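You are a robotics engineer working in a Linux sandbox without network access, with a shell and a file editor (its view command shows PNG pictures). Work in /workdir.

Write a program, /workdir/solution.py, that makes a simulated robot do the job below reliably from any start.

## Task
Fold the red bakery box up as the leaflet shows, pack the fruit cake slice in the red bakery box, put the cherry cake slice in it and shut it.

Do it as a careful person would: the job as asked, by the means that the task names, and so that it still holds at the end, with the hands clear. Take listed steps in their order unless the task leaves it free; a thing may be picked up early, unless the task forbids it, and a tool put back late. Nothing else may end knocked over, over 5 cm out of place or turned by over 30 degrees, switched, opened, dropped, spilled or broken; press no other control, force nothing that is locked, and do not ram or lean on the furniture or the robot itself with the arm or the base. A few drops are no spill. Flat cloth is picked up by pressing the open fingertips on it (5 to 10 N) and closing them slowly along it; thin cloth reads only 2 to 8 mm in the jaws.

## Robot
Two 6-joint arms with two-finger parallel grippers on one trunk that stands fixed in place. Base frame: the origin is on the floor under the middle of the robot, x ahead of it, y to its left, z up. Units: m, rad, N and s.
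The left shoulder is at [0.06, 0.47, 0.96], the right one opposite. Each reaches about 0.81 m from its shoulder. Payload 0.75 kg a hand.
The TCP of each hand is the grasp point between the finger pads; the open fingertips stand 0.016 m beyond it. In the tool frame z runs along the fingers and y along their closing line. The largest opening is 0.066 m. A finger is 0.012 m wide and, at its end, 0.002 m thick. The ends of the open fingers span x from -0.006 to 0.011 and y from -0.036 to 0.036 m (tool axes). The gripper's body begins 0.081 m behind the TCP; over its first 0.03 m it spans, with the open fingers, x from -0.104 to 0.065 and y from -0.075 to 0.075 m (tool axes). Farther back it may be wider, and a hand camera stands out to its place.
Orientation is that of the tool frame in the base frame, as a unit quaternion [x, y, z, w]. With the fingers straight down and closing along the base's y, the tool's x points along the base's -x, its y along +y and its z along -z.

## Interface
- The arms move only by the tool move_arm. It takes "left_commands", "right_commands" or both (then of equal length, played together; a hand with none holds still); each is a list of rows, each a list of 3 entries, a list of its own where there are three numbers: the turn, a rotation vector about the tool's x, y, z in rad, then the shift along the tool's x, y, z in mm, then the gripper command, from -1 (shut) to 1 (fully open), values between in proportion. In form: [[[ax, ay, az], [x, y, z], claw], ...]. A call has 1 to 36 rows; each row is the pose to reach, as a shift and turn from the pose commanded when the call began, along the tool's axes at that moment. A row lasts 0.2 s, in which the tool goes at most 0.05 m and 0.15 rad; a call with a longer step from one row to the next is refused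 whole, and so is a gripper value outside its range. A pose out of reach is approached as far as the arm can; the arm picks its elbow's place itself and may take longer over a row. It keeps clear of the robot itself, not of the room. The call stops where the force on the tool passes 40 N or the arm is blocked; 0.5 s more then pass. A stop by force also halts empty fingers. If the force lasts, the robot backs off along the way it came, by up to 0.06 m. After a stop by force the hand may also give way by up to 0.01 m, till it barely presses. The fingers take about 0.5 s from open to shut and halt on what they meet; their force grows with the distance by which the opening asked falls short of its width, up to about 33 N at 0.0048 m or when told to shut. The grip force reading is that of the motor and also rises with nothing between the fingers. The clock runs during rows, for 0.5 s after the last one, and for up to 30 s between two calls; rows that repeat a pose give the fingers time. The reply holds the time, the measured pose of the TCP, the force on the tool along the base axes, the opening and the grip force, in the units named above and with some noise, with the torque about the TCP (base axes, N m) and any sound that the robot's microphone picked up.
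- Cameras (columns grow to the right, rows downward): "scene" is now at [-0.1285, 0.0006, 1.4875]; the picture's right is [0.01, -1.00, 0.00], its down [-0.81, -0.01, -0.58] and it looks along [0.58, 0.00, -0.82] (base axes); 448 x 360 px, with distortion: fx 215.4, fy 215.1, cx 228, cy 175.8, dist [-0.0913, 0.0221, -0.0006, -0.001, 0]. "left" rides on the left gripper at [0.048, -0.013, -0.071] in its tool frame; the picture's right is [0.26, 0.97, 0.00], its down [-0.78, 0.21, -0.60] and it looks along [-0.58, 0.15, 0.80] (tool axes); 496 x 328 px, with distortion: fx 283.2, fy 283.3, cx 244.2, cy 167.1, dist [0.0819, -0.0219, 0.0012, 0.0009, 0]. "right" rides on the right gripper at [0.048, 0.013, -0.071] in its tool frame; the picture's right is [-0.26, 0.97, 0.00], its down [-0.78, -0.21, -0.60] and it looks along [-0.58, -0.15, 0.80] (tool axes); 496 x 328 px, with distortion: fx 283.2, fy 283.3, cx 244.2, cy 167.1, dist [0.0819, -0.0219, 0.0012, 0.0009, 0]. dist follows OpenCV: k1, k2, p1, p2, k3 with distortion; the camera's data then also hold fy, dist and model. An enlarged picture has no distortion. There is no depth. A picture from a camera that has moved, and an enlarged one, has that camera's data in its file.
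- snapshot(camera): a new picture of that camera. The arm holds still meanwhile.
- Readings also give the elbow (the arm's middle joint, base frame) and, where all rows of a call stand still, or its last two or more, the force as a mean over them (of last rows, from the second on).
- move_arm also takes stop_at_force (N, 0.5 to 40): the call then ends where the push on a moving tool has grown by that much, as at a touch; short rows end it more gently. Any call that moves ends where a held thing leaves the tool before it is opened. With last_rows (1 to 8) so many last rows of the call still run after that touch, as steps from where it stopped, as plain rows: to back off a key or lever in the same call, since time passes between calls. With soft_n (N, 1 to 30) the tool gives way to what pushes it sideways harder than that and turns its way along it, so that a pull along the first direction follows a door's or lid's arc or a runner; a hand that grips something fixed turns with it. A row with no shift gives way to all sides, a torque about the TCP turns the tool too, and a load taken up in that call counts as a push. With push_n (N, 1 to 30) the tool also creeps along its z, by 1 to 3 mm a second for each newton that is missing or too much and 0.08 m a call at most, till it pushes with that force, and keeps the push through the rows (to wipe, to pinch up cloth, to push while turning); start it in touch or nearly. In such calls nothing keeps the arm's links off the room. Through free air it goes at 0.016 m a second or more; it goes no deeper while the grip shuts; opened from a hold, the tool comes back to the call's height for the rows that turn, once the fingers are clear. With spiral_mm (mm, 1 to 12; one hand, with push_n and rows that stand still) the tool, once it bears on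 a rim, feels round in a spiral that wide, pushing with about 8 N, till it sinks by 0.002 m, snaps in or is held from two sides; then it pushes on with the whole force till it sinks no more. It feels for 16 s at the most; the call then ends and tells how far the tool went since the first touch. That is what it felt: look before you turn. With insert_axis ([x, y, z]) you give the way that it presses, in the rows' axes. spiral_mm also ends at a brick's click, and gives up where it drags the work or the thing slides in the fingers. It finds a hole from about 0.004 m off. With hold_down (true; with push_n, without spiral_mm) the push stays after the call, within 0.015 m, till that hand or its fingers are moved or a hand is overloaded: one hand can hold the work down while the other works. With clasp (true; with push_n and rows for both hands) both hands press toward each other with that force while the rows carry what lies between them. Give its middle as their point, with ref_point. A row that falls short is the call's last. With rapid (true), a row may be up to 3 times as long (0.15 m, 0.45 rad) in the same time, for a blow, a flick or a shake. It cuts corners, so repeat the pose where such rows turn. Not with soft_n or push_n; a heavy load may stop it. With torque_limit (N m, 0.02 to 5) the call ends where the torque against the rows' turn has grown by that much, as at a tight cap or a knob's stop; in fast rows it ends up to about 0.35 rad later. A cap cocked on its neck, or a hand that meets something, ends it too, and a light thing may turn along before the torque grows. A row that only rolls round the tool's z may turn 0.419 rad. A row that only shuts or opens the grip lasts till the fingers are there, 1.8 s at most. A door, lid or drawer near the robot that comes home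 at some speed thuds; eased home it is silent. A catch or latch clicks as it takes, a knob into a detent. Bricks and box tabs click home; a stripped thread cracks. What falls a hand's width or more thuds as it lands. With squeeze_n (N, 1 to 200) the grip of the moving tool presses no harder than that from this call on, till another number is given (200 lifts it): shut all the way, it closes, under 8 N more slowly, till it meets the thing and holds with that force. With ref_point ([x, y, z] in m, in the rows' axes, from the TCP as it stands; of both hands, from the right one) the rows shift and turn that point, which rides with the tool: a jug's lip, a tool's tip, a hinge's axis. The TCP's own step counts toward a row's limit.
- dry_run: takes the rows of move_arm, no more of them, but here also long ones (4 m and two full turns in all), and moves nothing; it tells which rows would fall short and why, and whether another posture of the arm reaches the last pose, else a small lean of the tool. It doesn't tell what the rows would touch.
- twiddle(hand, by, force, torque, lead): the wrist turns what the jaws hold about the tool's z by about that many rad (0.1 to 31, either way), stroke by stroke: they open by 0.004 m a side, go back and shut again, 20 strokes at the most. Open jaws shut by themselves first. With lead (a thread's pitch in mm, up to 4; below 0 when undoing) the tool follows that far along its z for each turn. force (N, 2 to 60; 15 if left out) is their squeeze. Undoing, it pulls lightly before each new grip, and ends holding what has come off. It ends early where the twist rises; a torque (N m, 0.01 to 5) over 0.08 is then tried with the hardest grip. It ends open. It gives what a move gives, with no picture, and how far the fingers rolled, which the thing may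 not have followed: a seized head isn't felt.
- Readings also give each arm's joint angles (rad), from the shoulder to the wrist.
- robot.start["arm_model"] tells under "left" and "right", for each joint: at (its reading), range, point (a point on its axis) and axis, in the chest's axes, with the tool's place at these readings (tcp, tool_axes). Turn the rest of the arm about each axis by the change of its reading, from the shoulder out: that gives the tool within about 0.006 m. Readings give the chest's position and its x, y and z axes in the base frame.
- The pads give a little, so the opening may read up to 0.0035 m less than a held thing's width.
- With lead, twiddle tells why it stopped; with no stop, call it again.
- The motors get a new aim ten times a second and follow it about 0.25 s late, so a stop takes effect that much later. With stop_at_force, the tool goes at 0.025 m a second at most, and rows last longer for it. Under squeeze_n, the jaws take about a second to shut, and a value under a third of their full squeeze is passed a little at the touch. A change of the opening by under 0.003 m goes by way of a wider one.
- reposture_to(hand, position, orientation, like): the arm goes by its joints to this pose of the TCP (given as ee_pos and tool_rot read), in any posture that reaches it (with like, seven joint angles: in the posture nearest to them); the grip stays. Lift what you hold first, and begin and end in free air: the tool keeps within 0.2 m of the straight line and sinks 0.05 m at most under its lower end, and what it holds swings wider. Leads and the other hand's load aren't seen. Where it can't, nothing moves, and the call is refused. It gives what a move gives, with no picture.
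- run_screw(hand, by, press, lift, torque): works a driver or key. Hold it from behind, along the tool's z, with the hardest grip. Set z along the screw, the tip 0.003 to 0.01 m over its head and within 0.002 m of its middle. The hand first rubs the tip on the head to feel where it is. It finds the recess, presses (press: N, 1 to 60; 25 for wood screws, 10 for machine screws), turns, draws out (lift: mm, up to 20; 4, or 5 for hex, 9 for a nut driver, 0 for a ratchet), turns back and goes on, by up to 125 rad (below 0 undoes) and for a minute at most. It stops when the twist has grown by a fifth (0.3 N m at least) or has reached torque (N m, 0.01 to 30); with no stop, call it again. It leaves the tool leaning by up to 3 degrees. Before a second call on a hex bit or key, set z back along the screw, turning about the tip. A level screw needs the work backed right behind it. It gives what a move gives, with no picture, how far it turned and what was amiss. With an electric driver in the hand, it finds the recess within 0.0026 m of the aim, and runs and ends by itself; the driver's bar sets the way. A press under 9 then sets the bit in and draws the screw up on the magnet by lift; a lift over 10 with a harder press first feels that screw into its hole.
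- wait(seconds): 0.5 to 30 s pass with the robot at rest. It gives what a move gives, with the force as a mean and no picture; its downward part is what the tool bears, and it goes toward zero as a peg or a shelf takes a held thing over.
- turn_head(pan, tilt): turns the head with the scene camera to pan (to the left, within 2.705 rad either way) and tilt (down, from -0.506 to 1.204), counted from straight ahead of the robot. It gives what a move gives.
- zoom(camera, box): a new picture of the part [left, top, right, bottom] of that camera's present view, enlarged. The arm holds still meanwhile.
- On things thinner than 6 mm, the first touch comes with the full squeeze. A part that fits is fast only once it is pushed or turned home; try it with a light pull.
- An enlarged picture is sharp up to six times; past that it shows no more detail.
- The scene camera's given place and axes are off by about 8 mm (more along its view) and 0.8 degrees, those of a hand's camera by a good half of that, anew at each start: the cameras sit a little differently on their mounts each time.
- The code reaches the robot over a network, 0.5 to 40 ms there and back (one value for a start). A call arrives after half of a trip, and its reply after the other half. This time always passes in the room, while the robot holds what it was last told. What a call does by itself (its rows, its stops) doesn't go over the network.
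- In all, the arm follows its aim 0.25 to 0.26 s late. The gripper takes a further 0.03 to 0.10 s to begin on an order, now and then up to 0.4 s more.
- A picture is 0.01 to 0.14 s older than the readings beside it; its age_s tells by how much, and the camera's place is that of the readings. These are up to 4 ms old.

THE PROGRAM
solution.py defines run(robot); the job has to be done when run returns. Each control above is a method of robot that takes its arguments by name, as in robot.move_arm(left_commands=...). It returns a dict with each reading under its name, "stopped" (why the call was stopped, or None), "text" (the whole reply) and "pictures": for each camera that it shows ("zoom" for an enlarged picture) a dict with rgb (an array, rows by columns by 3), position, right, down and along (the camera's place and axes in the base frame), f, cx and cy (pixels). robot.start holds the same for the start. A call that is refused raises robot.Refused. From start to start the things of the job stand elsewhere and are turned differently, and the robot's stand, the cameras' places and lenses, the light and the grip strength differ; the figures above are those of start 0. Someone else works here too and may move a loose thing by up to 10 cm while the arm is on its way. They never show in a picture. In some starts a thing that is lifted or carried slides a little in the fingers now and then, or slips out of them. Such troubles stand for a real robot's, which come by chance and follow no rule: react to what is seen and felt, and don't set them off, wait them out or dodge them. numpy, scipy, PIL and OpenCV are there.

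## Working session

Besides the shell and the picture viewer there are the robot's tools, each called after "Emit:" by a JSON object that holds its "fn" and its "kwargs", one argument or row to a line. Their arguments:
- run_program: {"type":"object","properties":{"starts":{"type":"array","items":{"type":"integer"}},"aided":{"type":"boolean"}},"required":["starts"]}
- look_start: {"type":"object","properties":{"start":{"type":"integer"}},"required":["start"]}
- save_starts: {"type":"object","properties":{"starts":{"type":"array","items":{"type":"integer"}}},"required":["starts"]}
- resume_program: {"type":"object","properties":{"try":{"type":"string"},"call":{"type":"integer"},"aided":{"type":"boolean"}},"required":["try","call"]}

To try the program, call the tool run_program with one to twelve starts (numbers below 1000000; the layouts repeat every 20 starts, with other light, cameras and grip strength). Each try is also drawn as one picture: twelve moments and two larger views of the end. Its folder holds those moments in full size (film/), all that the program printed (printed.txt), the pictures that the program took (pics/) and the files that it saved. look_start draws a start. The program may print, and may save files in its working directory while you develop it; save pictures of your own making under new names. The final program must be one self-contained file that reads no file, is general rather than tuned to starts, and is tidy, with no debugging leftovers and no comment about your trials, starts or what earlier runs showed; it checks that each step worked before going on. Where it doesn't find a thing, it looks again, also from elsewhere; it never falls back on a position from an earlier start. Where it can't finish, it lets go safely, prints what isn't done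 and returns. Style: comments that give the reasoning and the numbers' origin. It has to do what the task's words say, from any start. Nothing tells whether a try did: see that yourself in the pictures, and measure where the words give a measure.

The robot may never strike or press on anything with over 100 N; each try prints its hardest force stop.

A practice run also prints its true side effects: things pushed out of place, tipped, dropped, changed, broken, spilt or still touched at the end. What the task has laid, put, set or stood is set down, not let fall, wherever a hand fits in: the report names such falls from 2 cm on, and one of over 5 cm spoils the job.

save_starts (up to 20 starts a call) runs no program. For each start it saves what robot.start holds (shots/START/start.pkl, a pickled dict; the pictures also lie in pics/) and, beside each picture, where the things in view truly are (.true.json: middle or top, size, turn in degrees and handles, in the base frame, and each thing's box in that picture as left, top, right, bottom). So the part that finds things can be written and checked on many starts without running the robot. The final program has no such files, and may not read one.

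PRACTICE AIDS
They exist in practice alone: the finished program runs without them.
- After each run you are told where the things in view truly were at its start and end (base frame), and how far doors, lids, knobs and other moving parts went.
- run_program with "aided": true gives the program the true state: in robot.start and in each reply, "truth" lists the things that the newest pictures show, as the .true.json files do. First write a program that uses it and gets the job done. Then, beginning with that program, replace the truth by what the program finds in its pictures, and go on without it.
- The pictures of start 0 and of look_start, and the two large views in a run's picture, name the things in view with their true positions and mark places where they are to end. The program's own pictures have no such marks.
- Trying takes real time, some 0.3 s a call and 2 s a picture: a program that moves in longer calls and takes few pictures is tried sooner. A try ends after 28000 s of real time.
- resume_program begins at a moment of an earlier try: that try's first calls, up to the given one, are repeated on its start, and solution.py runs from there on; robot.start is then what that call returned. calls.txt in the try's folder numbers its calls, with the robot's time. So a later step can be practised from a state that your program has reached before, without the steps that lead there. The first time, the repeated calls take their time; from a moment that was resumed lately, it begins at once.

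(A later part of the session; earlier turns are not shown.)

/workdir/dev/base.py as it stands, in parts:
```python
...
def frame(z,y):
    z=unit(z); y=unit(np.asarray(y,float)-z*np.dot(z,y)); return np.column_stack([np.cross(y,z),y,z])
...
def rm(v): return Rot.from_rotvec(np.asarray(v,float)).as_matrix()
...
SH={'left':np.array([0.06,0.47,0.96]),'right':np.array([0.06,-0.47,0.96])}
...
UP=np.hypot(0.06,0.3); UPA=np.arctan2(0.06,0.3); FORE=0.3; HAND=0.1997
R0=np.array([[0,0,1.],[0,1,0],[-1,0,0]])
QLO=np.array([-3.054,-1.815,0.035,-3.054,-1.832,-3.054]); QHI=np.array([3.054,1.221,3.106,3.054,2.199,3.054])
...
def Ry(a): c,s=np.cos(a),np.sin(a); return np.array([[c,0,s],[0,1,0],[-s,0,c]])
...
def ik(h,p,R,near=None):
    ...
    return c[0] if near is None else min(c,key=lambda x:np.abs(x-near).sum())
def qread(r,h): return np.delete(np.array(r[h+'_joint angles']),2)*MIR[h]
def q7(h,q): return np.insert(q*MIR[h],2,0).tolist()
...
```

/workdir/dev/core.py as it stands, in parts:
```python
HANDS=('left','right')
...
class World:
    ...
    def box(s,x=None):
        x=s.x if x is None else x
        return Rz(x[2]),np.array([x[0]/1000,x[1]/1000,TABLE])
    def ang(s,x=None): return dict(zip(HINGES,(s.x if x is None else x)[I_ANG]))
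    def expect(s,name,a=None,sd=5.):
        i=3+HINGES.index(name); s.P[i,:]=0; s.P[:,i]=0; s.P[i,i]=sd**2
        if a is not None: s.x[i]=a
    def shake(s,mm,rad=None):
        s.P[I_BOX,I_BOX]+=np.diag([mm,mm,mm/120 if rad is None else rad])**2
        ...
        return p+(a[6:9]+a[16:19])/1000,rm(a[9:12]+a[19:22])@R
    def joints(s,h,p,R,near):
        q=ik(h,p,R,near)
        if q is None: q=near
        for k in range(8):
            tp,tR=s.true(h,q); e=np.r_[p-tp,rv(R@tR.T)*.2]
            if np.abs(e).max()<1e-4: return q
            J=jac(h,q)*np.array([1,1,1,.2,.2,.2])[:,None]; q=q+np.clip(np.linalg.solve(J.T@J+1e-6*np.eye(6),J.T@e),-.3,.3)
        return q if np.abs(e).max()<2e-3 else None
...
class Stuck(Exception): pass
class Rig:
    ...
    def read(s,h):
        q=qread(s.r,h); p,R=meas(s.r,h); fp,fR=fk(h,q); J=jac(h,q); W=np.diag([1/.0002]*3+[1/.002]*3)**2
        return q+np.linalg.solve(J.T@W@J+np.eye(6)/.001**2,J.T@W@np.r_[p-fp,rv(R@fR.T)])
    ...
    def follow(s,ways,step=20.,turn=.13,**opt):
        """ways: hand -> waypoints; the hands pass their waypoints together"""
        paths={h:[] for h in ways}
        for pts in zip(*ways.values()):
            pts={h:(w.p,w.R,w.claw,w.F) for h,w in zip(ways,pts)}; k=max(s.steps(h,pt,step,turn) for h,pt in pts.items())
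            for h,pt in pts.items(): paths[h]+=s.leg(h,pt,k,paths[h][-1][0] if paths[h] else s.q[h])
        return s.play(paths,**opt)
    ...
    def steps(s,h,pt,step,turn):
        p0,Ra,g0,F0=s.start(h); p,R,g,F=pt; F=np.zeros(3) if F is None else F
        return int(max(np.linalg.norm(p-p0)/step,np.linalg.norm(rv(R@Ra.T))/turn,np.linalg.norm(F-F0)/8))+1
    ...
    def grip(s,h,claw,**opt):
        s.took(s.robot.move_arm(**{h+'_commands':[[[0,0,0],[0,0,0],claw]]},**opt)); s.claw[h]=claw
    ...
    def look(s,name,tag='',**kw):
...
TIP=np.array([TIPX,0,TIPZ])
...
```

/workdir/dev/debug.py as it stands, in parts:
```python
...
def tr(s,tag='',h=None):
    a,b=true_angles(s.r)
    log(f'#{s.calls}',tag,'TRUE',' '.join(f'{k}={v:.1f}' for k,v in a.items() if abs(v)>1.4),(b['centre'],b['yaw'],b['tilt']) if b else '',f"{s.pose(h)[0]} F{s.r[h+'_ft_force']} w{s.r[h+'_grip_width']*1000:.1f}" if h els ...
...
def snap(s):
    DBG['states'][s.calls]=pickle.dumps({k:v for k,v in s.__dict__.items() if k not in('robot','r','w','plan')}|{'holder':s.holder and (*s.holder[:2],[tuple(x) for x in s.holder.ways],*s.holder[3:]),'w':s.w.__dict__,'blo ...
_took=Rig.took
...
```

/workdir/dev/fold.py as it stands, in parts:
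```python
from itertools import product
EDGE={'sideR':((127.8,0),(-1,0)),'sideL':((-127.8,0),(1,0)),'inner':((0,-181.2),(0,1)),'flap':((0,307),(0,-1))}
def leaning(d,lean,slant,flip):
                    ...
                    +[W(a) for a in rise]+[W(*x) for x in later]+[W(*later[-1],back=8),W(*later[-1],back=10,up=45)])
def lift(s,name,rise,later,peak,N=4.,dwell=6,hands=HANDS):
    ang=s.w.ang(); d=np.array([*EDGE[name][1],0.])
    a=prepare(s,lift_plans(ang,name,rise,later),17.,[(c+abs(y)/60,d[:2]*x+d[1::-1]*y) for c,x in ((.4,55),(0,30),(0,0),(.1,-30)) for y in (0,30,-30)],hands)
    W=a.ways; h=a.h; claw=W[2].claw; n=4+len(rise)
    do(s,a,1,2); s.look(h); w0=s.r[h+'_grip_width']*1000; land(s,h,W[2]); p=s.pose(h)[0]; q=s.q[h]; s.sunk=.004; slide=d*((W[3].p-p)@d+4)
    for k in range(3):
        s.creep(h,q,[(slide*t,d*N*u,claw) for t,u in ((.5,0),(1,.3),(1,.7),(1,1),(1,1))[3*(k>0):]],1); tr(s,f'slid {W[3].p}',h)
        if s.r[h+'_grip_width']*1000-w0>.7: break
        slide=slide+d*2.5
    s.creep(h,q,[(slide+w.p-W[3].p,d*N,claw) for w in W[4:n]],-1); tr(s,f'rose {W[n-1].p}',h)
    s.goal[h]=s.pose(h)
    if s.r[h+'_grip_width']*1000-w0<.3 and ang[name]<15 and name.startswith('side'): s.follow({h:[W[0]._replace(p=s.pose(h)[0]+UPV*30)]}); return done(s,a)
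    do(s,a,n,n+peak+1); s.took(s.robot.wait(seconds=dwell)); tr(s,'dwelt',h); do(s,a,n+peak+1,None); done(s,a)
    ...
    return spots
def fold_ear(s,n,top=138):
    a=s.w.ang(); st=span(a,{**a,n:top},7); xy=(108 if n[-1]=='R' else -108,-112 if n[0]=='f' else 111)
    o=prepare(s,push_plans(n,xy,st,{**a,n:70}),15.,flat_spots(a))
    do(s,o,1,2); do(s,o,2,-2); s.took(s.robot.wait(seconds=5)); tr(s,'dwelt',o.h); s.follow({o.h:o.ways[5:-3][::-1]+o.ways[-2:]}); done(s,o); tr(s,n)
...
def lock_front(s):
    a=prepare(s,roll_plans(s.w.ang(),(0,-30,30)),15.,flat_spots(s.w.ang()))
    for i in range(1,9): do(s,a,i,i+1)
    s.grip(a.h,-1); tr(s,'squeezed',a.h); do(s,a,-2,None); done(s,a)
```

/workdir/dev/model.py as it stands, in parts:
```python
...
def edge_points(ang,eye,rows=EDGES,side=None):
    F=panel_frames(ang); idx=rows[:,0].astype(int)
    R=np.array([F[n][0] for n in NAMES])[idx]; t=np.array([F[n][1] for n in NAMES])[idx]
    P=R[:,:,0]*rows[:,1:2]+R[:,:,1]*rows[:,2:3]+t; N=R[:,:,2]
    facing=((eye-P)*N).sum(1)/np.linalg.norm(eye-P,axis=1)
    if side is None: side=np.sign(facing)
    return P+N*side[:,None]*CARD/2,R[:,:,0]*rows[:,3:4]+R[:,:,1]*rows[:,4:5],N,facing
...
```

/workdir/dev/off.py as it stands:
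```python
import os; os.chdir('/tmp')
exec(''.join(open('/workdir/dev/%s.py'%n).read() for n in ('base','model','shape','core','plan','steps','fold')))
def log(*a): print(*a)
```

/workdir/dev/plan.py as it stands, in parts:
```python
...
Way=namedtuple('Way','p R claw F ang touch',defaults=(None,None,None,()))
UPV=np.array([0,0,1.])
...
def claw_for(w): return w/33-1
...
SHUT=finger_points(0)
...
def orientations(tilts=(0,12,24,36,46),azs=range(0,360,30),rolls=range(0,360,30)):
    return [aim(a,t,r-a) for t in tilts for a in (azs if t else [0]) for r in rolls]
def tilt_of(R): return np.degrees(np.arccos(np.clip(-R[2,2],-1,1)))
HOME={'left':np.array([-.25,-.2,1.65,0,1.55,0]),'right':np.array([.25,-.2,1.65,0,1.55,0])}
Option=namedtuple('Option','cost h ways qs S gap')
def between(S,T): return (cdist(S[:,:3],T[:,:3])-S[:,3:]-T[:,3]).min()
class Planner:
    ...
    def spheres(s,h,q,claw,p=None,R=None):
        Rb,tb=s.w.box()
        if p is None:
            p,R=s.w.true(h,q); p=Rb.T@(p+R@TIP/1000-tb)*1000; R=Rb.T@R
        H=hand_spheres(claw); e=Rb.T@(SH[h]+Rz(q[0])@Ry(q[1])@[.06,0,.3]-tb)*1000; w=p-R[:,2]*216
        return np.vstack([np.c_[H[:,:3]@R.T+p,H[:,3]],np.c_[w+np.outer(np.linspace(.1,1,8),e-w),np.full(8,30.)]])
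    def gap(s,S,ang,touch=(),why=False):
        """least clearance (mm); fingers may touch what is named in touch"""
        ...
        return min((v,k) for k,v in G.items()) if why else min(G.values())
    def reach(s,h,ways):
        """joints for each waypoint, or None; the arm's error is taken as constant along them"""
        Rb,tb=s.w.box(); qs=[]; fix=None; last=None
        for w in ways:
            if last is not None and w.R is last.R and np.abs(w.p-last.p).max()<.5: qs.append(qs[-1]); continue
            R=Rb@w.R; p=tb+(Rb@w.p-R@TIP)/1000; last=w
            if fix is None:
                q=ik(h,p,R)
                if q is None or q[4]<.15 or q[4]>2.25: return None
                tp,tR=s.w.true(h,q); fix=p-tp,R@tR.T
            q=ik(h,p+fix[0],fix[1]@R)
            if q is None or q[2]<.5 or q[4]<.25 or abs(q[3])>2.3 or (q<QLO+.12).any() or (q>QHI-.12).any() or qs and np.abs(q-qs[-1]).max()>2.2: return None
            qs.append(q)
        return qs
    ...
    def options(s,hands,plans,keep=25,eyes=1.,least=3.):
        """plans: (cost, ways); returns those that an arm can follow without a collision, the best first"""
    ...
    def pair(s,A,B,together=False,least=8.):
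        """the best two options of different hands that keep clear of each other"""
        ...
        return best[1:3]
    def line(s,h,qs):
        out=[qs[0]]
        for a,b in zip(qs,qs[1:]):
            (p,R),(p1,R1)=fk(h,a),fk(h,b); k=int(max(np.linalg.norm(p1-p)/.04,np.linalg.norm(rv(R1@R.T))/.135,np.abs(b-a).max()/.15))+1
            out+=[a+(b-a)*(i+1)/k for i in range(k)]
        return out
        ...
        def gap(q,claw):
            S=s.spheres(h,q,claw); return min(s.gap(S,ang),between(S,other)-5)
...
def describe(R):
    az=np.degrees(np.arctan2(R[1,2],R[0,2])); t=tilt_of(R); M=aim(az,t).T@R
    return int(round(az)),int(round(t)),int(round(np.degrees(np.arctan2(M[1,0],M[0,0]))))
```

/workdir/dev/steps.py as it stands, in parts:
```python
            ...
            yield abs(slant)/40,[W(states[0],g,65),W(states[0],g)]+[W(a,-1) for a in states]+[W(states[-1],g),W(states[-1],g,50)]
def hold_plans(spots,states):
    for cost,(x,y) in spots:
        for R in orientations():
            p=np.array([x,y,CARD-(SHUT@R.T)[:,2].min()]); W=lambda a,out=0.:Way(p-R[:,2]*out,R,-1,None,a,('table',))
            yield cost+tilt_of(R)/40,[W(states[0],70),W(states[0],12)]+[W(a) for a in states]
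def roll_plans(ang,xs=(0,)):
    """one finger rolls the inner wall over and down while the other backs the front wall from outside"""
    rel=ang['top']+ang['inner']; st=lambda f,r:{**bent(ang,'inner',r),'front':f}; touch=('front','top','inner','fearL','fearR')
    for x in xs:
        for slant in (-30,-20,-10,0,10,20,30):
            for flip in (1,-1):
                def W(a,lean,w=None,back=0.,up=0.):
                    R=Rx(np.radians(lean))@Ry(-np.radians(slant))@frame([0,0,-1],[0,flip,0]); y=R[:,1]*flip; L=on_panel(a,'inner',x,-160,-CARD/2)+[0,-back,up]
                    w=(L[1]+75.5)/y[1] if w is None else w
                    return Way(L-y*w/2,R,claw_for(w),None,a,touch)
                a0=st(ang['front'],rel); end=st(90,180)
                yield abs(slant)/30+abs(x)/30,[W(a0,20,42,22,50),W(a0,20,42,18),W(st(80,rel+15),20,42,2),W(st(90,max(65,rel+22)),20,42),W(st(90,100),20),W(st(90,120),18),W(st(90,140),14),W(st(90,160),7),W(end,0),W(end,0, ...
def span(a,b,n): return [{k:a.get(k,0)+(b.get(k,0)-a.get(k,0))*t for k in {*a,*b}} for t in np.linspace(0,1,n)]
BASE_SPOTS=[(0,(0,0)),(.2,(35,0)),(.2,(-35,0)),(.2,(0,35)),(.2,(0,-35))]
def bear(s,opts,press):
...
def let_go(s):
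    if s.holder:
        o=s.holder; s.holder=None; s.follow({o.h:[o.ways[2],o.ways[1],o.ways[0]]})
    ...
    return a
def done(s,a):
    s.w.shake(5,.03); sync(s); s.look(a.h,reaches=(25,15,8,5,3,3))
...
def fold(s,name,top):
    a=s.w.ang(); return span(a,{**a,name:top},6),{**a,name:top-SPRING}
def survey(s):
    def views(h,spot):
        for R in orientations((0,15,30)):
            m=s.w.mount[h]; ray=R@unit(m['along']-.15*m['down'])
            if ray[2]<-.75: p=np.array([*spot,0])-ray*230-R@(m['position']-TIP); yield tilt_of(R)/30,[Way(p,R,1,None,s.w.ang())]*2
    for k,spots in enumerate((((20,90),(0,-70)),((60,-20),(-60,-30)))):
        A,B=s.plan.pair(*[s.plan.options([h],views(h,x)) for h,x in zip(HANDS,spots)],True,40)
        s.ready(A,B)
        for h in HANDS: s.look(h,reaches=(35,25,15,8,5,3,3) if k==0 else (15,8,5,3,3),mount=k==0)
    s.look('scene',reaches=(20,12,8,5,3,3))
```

```bash
cd /workdir; cat > /tmp/map.py <<'EOF'
import sys
exec(open('/workdir/dev/off.py').read())
def log(*a): pass
class S: pass
class Done(Exception): pass
def flat_spots(*a): return BASE_SPOTS+[(.4,(x,y)) for x in (-35,35) for y in (-35,35)]
def prepare(s,plans,press=18.,spots=BASE_SPOTS,hands=HANDS):
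    P=s.plan; A=P.options(hands,plans,12)
    if not A: raise Stuck('out of reach')
    st=[x.ang for x in A[0].ways]; st=[st[0],st[len(st)//2],st[-3],st[-1]]
    a,b=P.pair(A,P.options({h for h in HANDS for x in A if x.h!=h},hold_plans(spots,st),40,.3)); raise Done(a.h[0]+'%.1f'%P.cost)
def T(f,*a,**after):
    try: f(s,*a)
    except Done as e: out.append(str(e))
    except Stuck as e: out.append('----')
    for n,v in after.items(): w.expect(n,v)
for yaw in map(int,sys.argv[1:]):
  for x in (350,375,400):
    for y in (40,75,110):
        w=World(x,y,np.radians(yaw)); s=S(); s.w=w; s.plan=Planner(w); out=[]
        T(raise_side,'sideR',sideR=80); T(raise_side,'sideL',sideL=80); T(fold_ear,'fearR',fearR=79); T(fold_ear,'fearL',fearL=79)
        T(raise_front,front=52,top=23,inner=23); T(lock_front,front=90,top=90,inner=90,fearL=90,fearR=90,sideL=90,sideR=90); T(fold_ear,'bearR',bearR=79); T(fold_ear,'bearL',bearL=79)
        print(x,y,yaw,*out,flush=True)
EOF
export OMP_NUM_THREADS=1 OPENBLAS_NUM_THREADS=1; (python /tmp/map.py 0 30 > /tmp/m1.txt &  python /tmp/map.py 15 45 > /tmp/m2.txt; wait); cat /tmp/m1.txt /tmp/m2.txt | sort -k3n -k1n -k2n
```

```text
350 40 0 ---- ---- ---- ---- ---- ---- ---- l6.0
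350 75 0 l4.0 ---- ---- ---- ---- ---- l4.5 ----
350 110 0 l4.4 ---- r2.7 r3.5 ---- ---- l3.7 ----
375 40 0 l5.0 ---- ---- r3.4 ---- ---- ---- l5.8
375 75 0 ---- ---- ---- ---- ---- ---- ---- ----
375 110 0 l3.0 ---- r3.6 r3.4 ---- r6.3 l3.6 ----
400 40 0 l5.2 ---- ---- r3.2 ---- ---- ---- ----
400 75 0 l4.1 ---- r2.7 r3.0 ---- ---- l5.5 ----
400 110 0 l3.7 r4.9 r2.3 r3.0 ---- r5.4 l3.7 ----
350 40 15 ---- ---- ---- ---- ---- ---- ---- ----
350 75 15 ---- ---- ---- ---- ---- ---- ---- ----
350 110 15 l2.4 ---- r4.3 r3.0 ---- r6.9 l5.0 ----
375 40 15 ---- r8.0 ---- ---- ---- ---- ---- ----
375 75 15 ---- r8.0 ---- ---- ---- ---- ---- ----
375 110 15 l3.1 r7.8 r3.7 r3.0 ---- ---- l4.6 ----
400 40 15 ---- ---- ---- ---- ---- r5.4 ---- ----
400 75 15 l3.7 ---- r3.4 r3.4 ---- r5.3 l5.5 ----
400 110 15 l3.2 r4.3 r3.8 r3.0 ---- r5.1 l4.9 ----
350 40 30 ---- r6.3 ---- ---- ---- ---- ---- ----
350 75 30 l3.5 r6.1 ---- ---- ---- ---- ---- ----
350 110 30 l2.4 r6.0 ---- r3.0 ---- r5.4 l5.5 ----
375 40 30 ---- ---- ---- ---- ---- ---- ---- ----
375 75 30 l3.2 ---- ---- r3.5 ---- ---- ---- ----
375 110 30 l2.4 r4.7 ---- r3.0 ---- r5.2 l5.4 ----
400 40 30 ---- ---- ---- r3.4 ---- ---- ---- ----
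400 75 30 l3.9 ---- ---- r3.0 ---- r6.1 ---- ----
400 110 30 l3.3 r3.5 ---- r3.0 ---- r5.8 l6.3 ----
350 40 45 l4.1 ---- ---- ---- ---- ---- ---- ----
350 75 45 l4.1 ---- ---- ---- ---- r6.0 ---- ----
350 110 45 l2.3 ---- l4.2 r3.4 ---- r5.8 l6.6 ----
375 40 45 l4.0 ---- ---- ---- ---- r6.1 ---- ----
375 75 45 l3.3 ---- ---- ---- ---- r5.9 ---- ----
375 110 45 l2.4 r5.9 l6.8 r3.7 r5.3 r5.6 l5.4 ----
400 40 45 l4.2 ---- ---- r3.5 ---- r6.0 ---- ----
400 75 45 l2.3 ---- ---- r3.4 ---- r5.7 ---- ----
400 110 45 l2.4 ---- l6.8 r2.3 r5.9 r5.4 ---- ----
```

```bash
cd /workdir; python - <<'EOF'
p='/workdir/dev/base.py'; t=open(p).read()
a=t.index('def ik('); b=t.index('def qread')
t=t[:a]+'''def ik(h,p,R):
    """joints for any number of TCP poses; nan where out of reach"""
    w=p-R[...,2]*HAND-SH[h]; q0=np.arctan2(w[...,1],w[...,0]); r=np.hypot(w[...,0],w[...,1]); d=np.hypot(r,w[...,2]); d=np.where(d<UP+FORE-1e-4,np.maximum(d,.05),np.nan)
    q1=np.arctan2(r,w[...,2])-np.arccos((UP**2+d*d-FORE**2)/(2*UP*d))-UPA; q2=np.pi-np.arccos((UP**2+FORE**2-d*d)/(2*UP*FORE))+UPA
    c0,s0,c,s=np.cos(q0),np.sin(q0),np.sin(q1+q2),-np.cos(q1+q2)
    M=np.stack([c0*c,s0*c,-s,-s0,c0,0*c0,c0*s,s0*s,c],-1).reshape(R.shape)@R@R0.T
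    return np.stack([q0,q1,q2,np.arctan2(M[...,1,0],-M[...,2,0]),np.arccos(np.clip(M[...,0,0],-1,1)),np.arctan2(M[...,0,1],M[...,0,2])],-1)
'''+t[b:]
open(p,'w').write(t)
p='/workdir/dev/core.py'; t=open(p).read()
t=t.replace("""        q=ik(h,p,R,near)
        if q is None: q=near
""","""        q=s.roughly(h,p,R)
        if not np.abs(q-near).max()<1.5: q=near
""").replace("    def joints(s,h,p,R,near):","""    def roughly(s,h,p,R):
        a=s.x[I_ARM[h]]
        return ik(h,p-(a[6:9]+a[16:19])/1000,rm(-a[9:12]-a[19:22])@R)-a[:6]
    def joints(s,h,p,R,near):""")
open(p,'w').write(t)
p='/workdir/dev/plan.py'; t=open(p).read()
a=t.index('    def reach(s'); b=t.index('    def line(s')
t=t[:a]+'''    def options(s,hands,plans,eyes=1.):
        """plans: (cost, ways); returns those within an arm's reach, the best first"""
        groups={}; out=[]; Rb,tb=s.w.box(); rim=edge_points(s.w.ang(),UPV*500)[0][::4]
        for plan in plans: groups.setdefault(len(plan[1]),[]).append(plan)
        for group,h in product(groups.values(),hands):
            P=np.array([[w.p for w in ways] for _,ways in group]); R=np.array([[w.R for w in ways] for _,ways in group])
            Q=s.w.roughly(h,tb+(P-R@TIP)@Rb.T/1000,Rb@R)
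            ok=((Q>np.maximum(QLO+.12,[-9,-9,.5,-2.3,.25,-9]))&(Q<np.minimum(QHI-.12,[9,9,9,2.3,9,9]))).all((1,2))&(np.abs(np.diff(Q,axis=1)).max((1,2))<2.2)
            cost=np.array([c for c,_ in group])+4*np.maximum(0,.85-Q[...,2].min(1))+3*np.maximum(0,.6-Q[...,4].min(1))+.3*np.abs(Q[...,3]).max(1)+.12*np.abs(Q[...,5]).max(1)
            for i in np.flatnonzero(ok):
                if eyes and h in s.w.mount:
                    m=s.w.mount[h]; V=(rim-P[i,1])@R[i,1]+TIP-m['position']; z=V@m['along']; x,y=V@m['right']/z,V@m['down']/z
                    cost[i]+=eyes*2*np.exp(-(np.minimum(1,150/np.abs(z))*((z>30)&(np.abs(x)<.8)&(y>-.55)&(y<.25))).sum()/10)
                out.append(Option(cost[i],h,group[i][1],Q[i],KEY[:,:3]@R[i].transpose(0,2,1)+P[i][:,None]))
        return sorted(out,key=lambda o:o.cost)
    def clear(s,o):
        """whether an option keeps clear of the room and the box; a narrow passage adds to its cost"""
        if o.S is None:
            o.S=[]
            for w,q in zip(o.ways[::-1],o.qs[::-1]):
                o.S.insert(0,s.spheres(o.h,q,w.claw,w.p,w.R)); o.gap=min(o.gap,s.gap(o.S[0],w.ang,w.touch))
                if o.gap<3: break
            o.cost+=.25*max(0,14-o.gap)
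        return o.gap>=3
    def best(s,A,keep=12):
        return sorted(islice(filter(s.clear,A),keep),key=lambda o:o.cost)
    def pair(s,A,B,together=False,least=8.,limit=np.inf):
        """the best two options of different hands that keep clear of each other; the second one stands still unless they move together"""
        best=None; crowd=lambda gap:.12*np.maximum(0,25-gap)
        for h in HANDS:
            others=[b for b in B if b.h!=h]
            if not others: continue
            keys=np.array([b.keys if together else b.keys[-1:] for b in others]); costs=np.array([b.cost for b in others])
            for a in s.best((a for a in A if a.h==h),40):
                if a.cost+costs[0]>limit: break
                rough=np.min([cdist(keys[:,k*together].reshape(-1,3),at).reshape(len(others),len(KEY),-1)-KEY[:,3:]-KEY[:,3] for k,at in enumerate(a.keys)],axis=(0,2,3))
                bound=a.cost+costs+crowd(rough-8); tries=0
                for j in np.argsort(np.where(rough>least+6,bound,np.inf)):
                    b=others[j]
                    if rough[j]<=least+6 or bound[j]>limit or tries>25: break
                    if not s.clear(b): continue
                    tries+=1; gap=min(between(S,T) for S,T in zip(a.S,b.S if together else repeat(b.S[-1]))); cost=a.cost+b.cost+crowd(gap)
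                    if gap>=least and cost<limit: best,limit,s.room=(a,b),cost-.05,gap
        if not best: raise Stuck(f'no room for both hands ({len(A)}, {len(B)} options)')
        s.cost=limit; log('pair cost %.1f gap %.0f'%(limit,s.room),[(o.h,float(round(o.cost,1)),round(o.gap),describe(o.ways[1].R),o.ways[2].p.round().tolist()) for o in best],len(A),len(B))
        return best
'''+t[b:]
t=t.replace("Option=namedtuple('Option','cost h ways qs S gap')","""KEY=np.array([(-2,54,-81,16),(-2,-54,-81,16),(0,0,-115,28),(-86,0,-108,20),(54,0,-78,19),(0,0,-175,28),(0,0,-40,12)],float)-[*TIP,0]
class Option:
    def __init__(s,cost,h,ways,qs,keys): s.cost,s.h,s.ways,s.qs,s.keys,s.S,s.gap=cost,h,ways,qs,keys,None,99.""")
t="from itertools import product, islice, repeat\n"+t
open(p,'w').write(t)
p='/workdir/dev/steps.py'; t=open(p).read()
a=t.index('def hold_plans'); b=t.index('def roll_plans')
t=t[:a]+'''def hold_plans(spots,states,walls=()):
    """shut fingers press on the floor of the box, or the jaws take one of its walls"""
    for R in orientations():
        z=CARD-(SHUT@R.T)[:,2].min()
        for cost,(x,y) in spots:
            p=np.array([x,y,z]); yield cost+tilt_of(R)/40,[Way(p-R[:,2]*out,R,-1,None,states[0],('table',)) for out in (70,12)]+[Way(p,R,-1,None,a,('table',)) for a in states]
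    for name,along,slant,flip in product(walls,(0,-25,25,-50,50),range(-40,41,10),(1,-1)):
        p,n=(np.array([along,-70.6,29]),[0,flip,0]) if name=='front' else (np.array([76.5*(1 if name=='sideR' else -1),along,27]),[flip,0,0])
        R=frame(-UPV,n)@Ry(np.radians(slant)); g=claw_for(36); touch=(name,'top','inner','fearL','fearR') if name=='front' else (name,)
        yield .1+abs(slant)/40+abs(along)/150,[Way(p-R[:,2]*65,R,g,None,states[0],touch),Way(p,R,g,None,states[0],touch)]+[Way(p,R,-1,None,a,touch) for a in states]
'''+t[b:]
a=t.index('def prepare'); b=t.index('def done')
t=t[:a]+'''def prepare(s,plans,press=15.,spots=BASE_SPOTS,hands=HANDS,walls=()):
    """chooses the working hand and the holding one, holds the box down and brings the worker to its first waypoint"""
    P=s.plan; A=P.options(hands,plans)
    if not A: raise Stuck('out of reach')
    st=[x.ang for x in A[0].ways]; st=[st[0],st[len(st)//2],st[-3],st[-1]]; B=P.options(HANDS,hold_plans(spots,st,walls),0); o=s.holder
    if o and (o.ways[2].touch[0] in walls or any(np.abs(o.ways[2].p[:2]-x).max()<1 for _,x in spots)):
        B=P.options([o.h],[(-1.5,o.ways[:2]+[o.ways[2]._replace(ang=x) for x in st])],0)+B
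    a,b=P.pair(A,B)
    if o and b.ways[1] is o.ways[1]: s.ready(a)
    else: let_go(s); s.ready(a,b); s.look(a.h); s.look(b.h)
    if s.holder is None or s.press==0:
        if b.ways[2].touch[0]=='table': s.follow({b.h:[b.ways[1]]}); bear(s,[b],press)
        else: s.follow({b.h:[b.ways[1]]}); s.grip(b.h,-1); s.follow({b.h:[b.ways[2]._replace(F=-UPV*8)]}); s.press=8; tr(s,'pinched',b.h)
        s.holder=b; s.w.shake(3,.02)
    s.look(a.h)
    return a
'''+t[b:]
t=t.replace("s.plan.options([h],views(h,x))","s.plan.options([h],views(h,x),0)").replace("[Way(p,R,1,None,s.w.ang())]*2","[Way(p,R,1,None,s.w.ang())]*3")
open(p,'w').write(t)
p='/workdir/dev/fold.py'; t=open(p).read()
t=t.replace("from itertools import product\n","")
t=t.replace("for y in (0,30,-30)],hands)","for y in (0,30,-30)],hands,walls)").replace("N=4.,dwell=6,hands=HANDS):","N=4.,dwell=6,hands=HANDS,walls=()):").replace(",4,N=3)",",4,N=3,walls=SIDES)")
a=t.index('def flat_spots'); b=t.index('def fold_ear')
t=t[:a]+"SIDES=('sideR','sideL')\n"+t[b:]
t=t.replace("15.,flat_spots(a))","walls=SIDES+('front',)*(n[0]=='b'))").replace(",15.,flat_spots(s.w.ang()))",",walls=SIDES)")
open(p,'w').write(t)
p='/workdir/dev/steps.py'; t=open(p).read()
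t=t.replace("(.2,(0,-35))]","(.2,(0,-35))]+[(.4,(x,y)) for x in (-38,38) for y in (-38,38)]")
open(p,'w').write(t)
p='/workdir/dev/debug.py'; t=open(p).read()
t=t.replace("(*s.holder[:2],[tuple(x) for x in s.holder.ways],*s.holder[3:])","(s.holder.cost,s.holder.h,[tuple(x) for x in s.holder.ways])")
open(p,'w').write(t)
EOF
grep -n "def resumed" -A3 dev/debug.py | cut -c200-600
cat > /tmp/map.py <<'EOF'
import sys
exec(open('/workdir/dev/off.py').read())
def log(*a): pass
class S:
    holder=None
    def ready(s,a,b=None): raise Done(a.h[0]+'%.1f'%s.plan.cost+b.ways[2].touch[0][-1])
class Done(Exception): pass
def T(f,*a,**after):
    try: f(s,*a)
    except Done as e: out.append(str(e))
    except Stuck as e: out.append('reach' if 'reach' in str(e) else '-----')
    for n,v in after.items(): w.expect(n,v)
for x,y,yaw in eval(sys.argv[1]):
        t0=time.time(); w=World(x,y,np.radians(yaw)); s=S(); s.w=w; s.plan=Planner(w); out=[]
        T(raise_side,'sideR',sideR=80); T(raise_side,'sideL',sideL=80); T(fold_ear,'fearR',fearR=79); T(fold_ear,'fearL',fearL=79)
        T(raise_front,front=52,top=23,inner=23); T(lock_front,front=90,top=90,inner=90,fearL=90,fearR=90,sideL=90,sideR=90); T(fold_ear,'bearR',bearR=79); T(fold_ear,'bearL',bearL=79)
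        print(x,y,yaw,*out,round(time.time()-t0),flush=True)
EOF
export OMP_NUM_THREADS=1 OPENBLAS_NUM_THREADS=1; python /tmp/map.py "[(385,130,30),(375,75,0)]"
```

```text
older=None; s.plan=Planner(w); s.plan.blocks=d.pop('blocks',[]); s.__dict__.update(d); s.holder=s.holder and Option(*s.holder[:2],[Way(*x) for x in s.holder[2]],*s.holder[3:]); s.w=w; s.robot=robot; s.r=robot.start

385 130 30 l1.6e r2.2e ----- r1.0R r2.2R r2.2R l1.4t l3.2L 10
375 75 0 l2.7e ----- r1.0L r1.0R r1.6R r1.5R l1.1t l1.7t 13
```

```bash
cd /workdir; ls; ls dev; wc -l dev/*.py; cat dev/base.py
```

```text
dev
pics
runs
shots
solution.py
start0
base.py
build.sh
core.py
debug.py
e1.py
e2.py
fold.py
last.sh
model.py
mont.py
off.py
plan.py
res.py
resume.py
setup.py
shape.py
steps.py
sysid.py
    46 dev/base.py
   222 dev/core.py
    34 dev/debug.py
     6 dev/e1.py
    34 dev/e2.py
    49 dev/fold.py
   152 dev/model.py
    10 dev/mont.py
     3 dev/off.py
   128 dev/plan.py
     4 dev/res.py
     1 dev/resume.py
    26 dev/setup.py
    15 dev/shape.py
   113 dev/steps.py
    18 dev/sysid.py
   861 total
import time, pickle, json
import numpy as np, cv2
from scipy.spatial.transform import Rotation as Rot, Slerp
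np.set_printoptions(precision=4, suppress=True, linewidth=200)
def unit(v):
    v=np.asarray(v,float); return v/np.linalg.norm(v)
def frame(z,y):
    z=unit(z); y=unit(np.asarray(y,float)-z*np.dot(z,y)); return np.column_stack([np.cross(y,z),y,z])
def rv(R): return Rot.from_matrix(R).as_rotvec()
def rm(v): return Rot.from_rotvec(np.asarray(v,float)).as_matrix()
def meas(r,h): return np.array(r[h+'_ee_pos']), Rot.from_quat(r[h+'_tool_rot']).as_matrix()
SH={'left':np.array([0.06,0.47,0.96]),'right':np.array([0.06,-0.47,0.96])}
MIR={'left':np.array([-1,1,1,-1,1,-1.]),'right':np.ones(6)}
UP=np.hypot(0.06,0.3); UPA=np.arctan2(0.06,0.3); FORE=0.3; HAND=0.1997
R0=np.array([[0,0,1.],[0,1,0],[-1,0,0]])
QLO=np.array([-3.054,-1.815,0.035,-3.054,-1.832,-3.054]); QHI=np.array([3.054,1.221,3.106,3.054,2.199,3.054])
def Rx(a): c,s=np.cos(a),np.sin(a); return np.array([[1,0,0],[0,c,-s],[0,s,c]])
def Ry(a): c,s=np.cos(a),np.sin(a); return np.array([[c,0,s],[0,1,0],[-s,0,c]])
def Rz(a): c,s=np.cos(a),np.sin(a); return np.array([[c,-s,0],[s,c,0],[0,0,1]])
def chain(h,q):
    A=Rz(q[0]); e=SH[h]+A@Ry(q[1])@np.array([0.06,0,0.3])
    B=A@Ry(q[1]+q[2]-np.pi/2); w=e+B[:,0]*FORE
    C=B@Rx(q[3]); D=C@Ry(q[4]); R=D@Rx(q[5])@R0; p=w+R[:,2]*HAND
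    return p,R,np.array([[0,0,1],A[:,1],A[:,1],B[:,0],C[:,1],D[:,0]]),np.array([SH[h],SH[h],e,w,w,w])
def fk(h,q): return chain(h,q)[:2]
def jac(h,q):
    p,R,ax,pt=chain(h,q); return np.vstack([np.cross(ax,p-pt).T,ax.T])
def ik(h,p,R):
    """joints for any number of TCP poses; nan where out of reach"""
    w=p-R[...,2]*HAND-SH[h]; q0=np.arctan2(w[...,1],w[...,0]); r=np.hypot(w[...,0],w[...,1]); d=np.hypot(r,w[...,2]); d=np.where(d<UP+FORE-1e-4,np.maximum(d,.05),np.nan)
    q1=np.arctan2(r,w[...,2])-np.arccos((UP**2+d*d-FORE**2)/(2*UP*d))-UPA; q2=np.pi-np.arccos((UP**2+FORE**2-d*d)/(2*UP*FORE))+UPA
    c0,s0,c,s=np.cos(q0),np.sin(q0),np.sin(q1+q2),-np.cos(q1+q2)
    M=np.stack([c0*c,s0*c,-s,-s0,c0,0*c0,c0*s,s0*s,c],-1).reshape(R.shape)@R@R0.T
    return np.stack([q0,q1,q2,np.arctan2(M[...,1,0],-M[...,2,0]),np.arccos(np.clip(M[...,0,0],-1,1)),np.arctan2(M[...,0,1],M[...,0,2])],-1)
def qread(r,h): return np.delete(np.array(r[h+'_joint angles']),2)*MIR[h]
def q7(h,q): return np.insert(q*MIR[h],2,0).tolist()
def project(c,P):
    d=np.asarray(P,float)-c['position']; z=d@np.asarray(c['along']); x=d@np.asarray(c['right'])/z; y=d@np.asarray(c['down'])/z
    if 'dist' in c:
        k1,k2,p1,p2,_=c['dist']; r=np.minimum(x*x+y*y,2.5); k=1+k1*r+k2*r*r
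        x,y=x*k+2*p1*x*y+p2*(r+2*x*x),y*k+p1*(r+2*y*y)+2*p2*x*y
    return np.stack([c['cx']+c['f']*x,c['cy']+c.get('fy',c['f'])*y],-1)
def grav(h,q):
    p,R,ax,pt=chain(h,q); e,w=pt[2],pt[3]
    ms=[(0.8,(SH[h]+e)/2,2),(0.6,(e+w)/2,3),(1.1,w+R[:,2]*.06-R[:,0]*.02,6)]
    return np.array([sum(-m*9.81*np.cross(ax[j],c-pt[j])[2] for m,c,n in ms if j<n) for j in range(6)])
```

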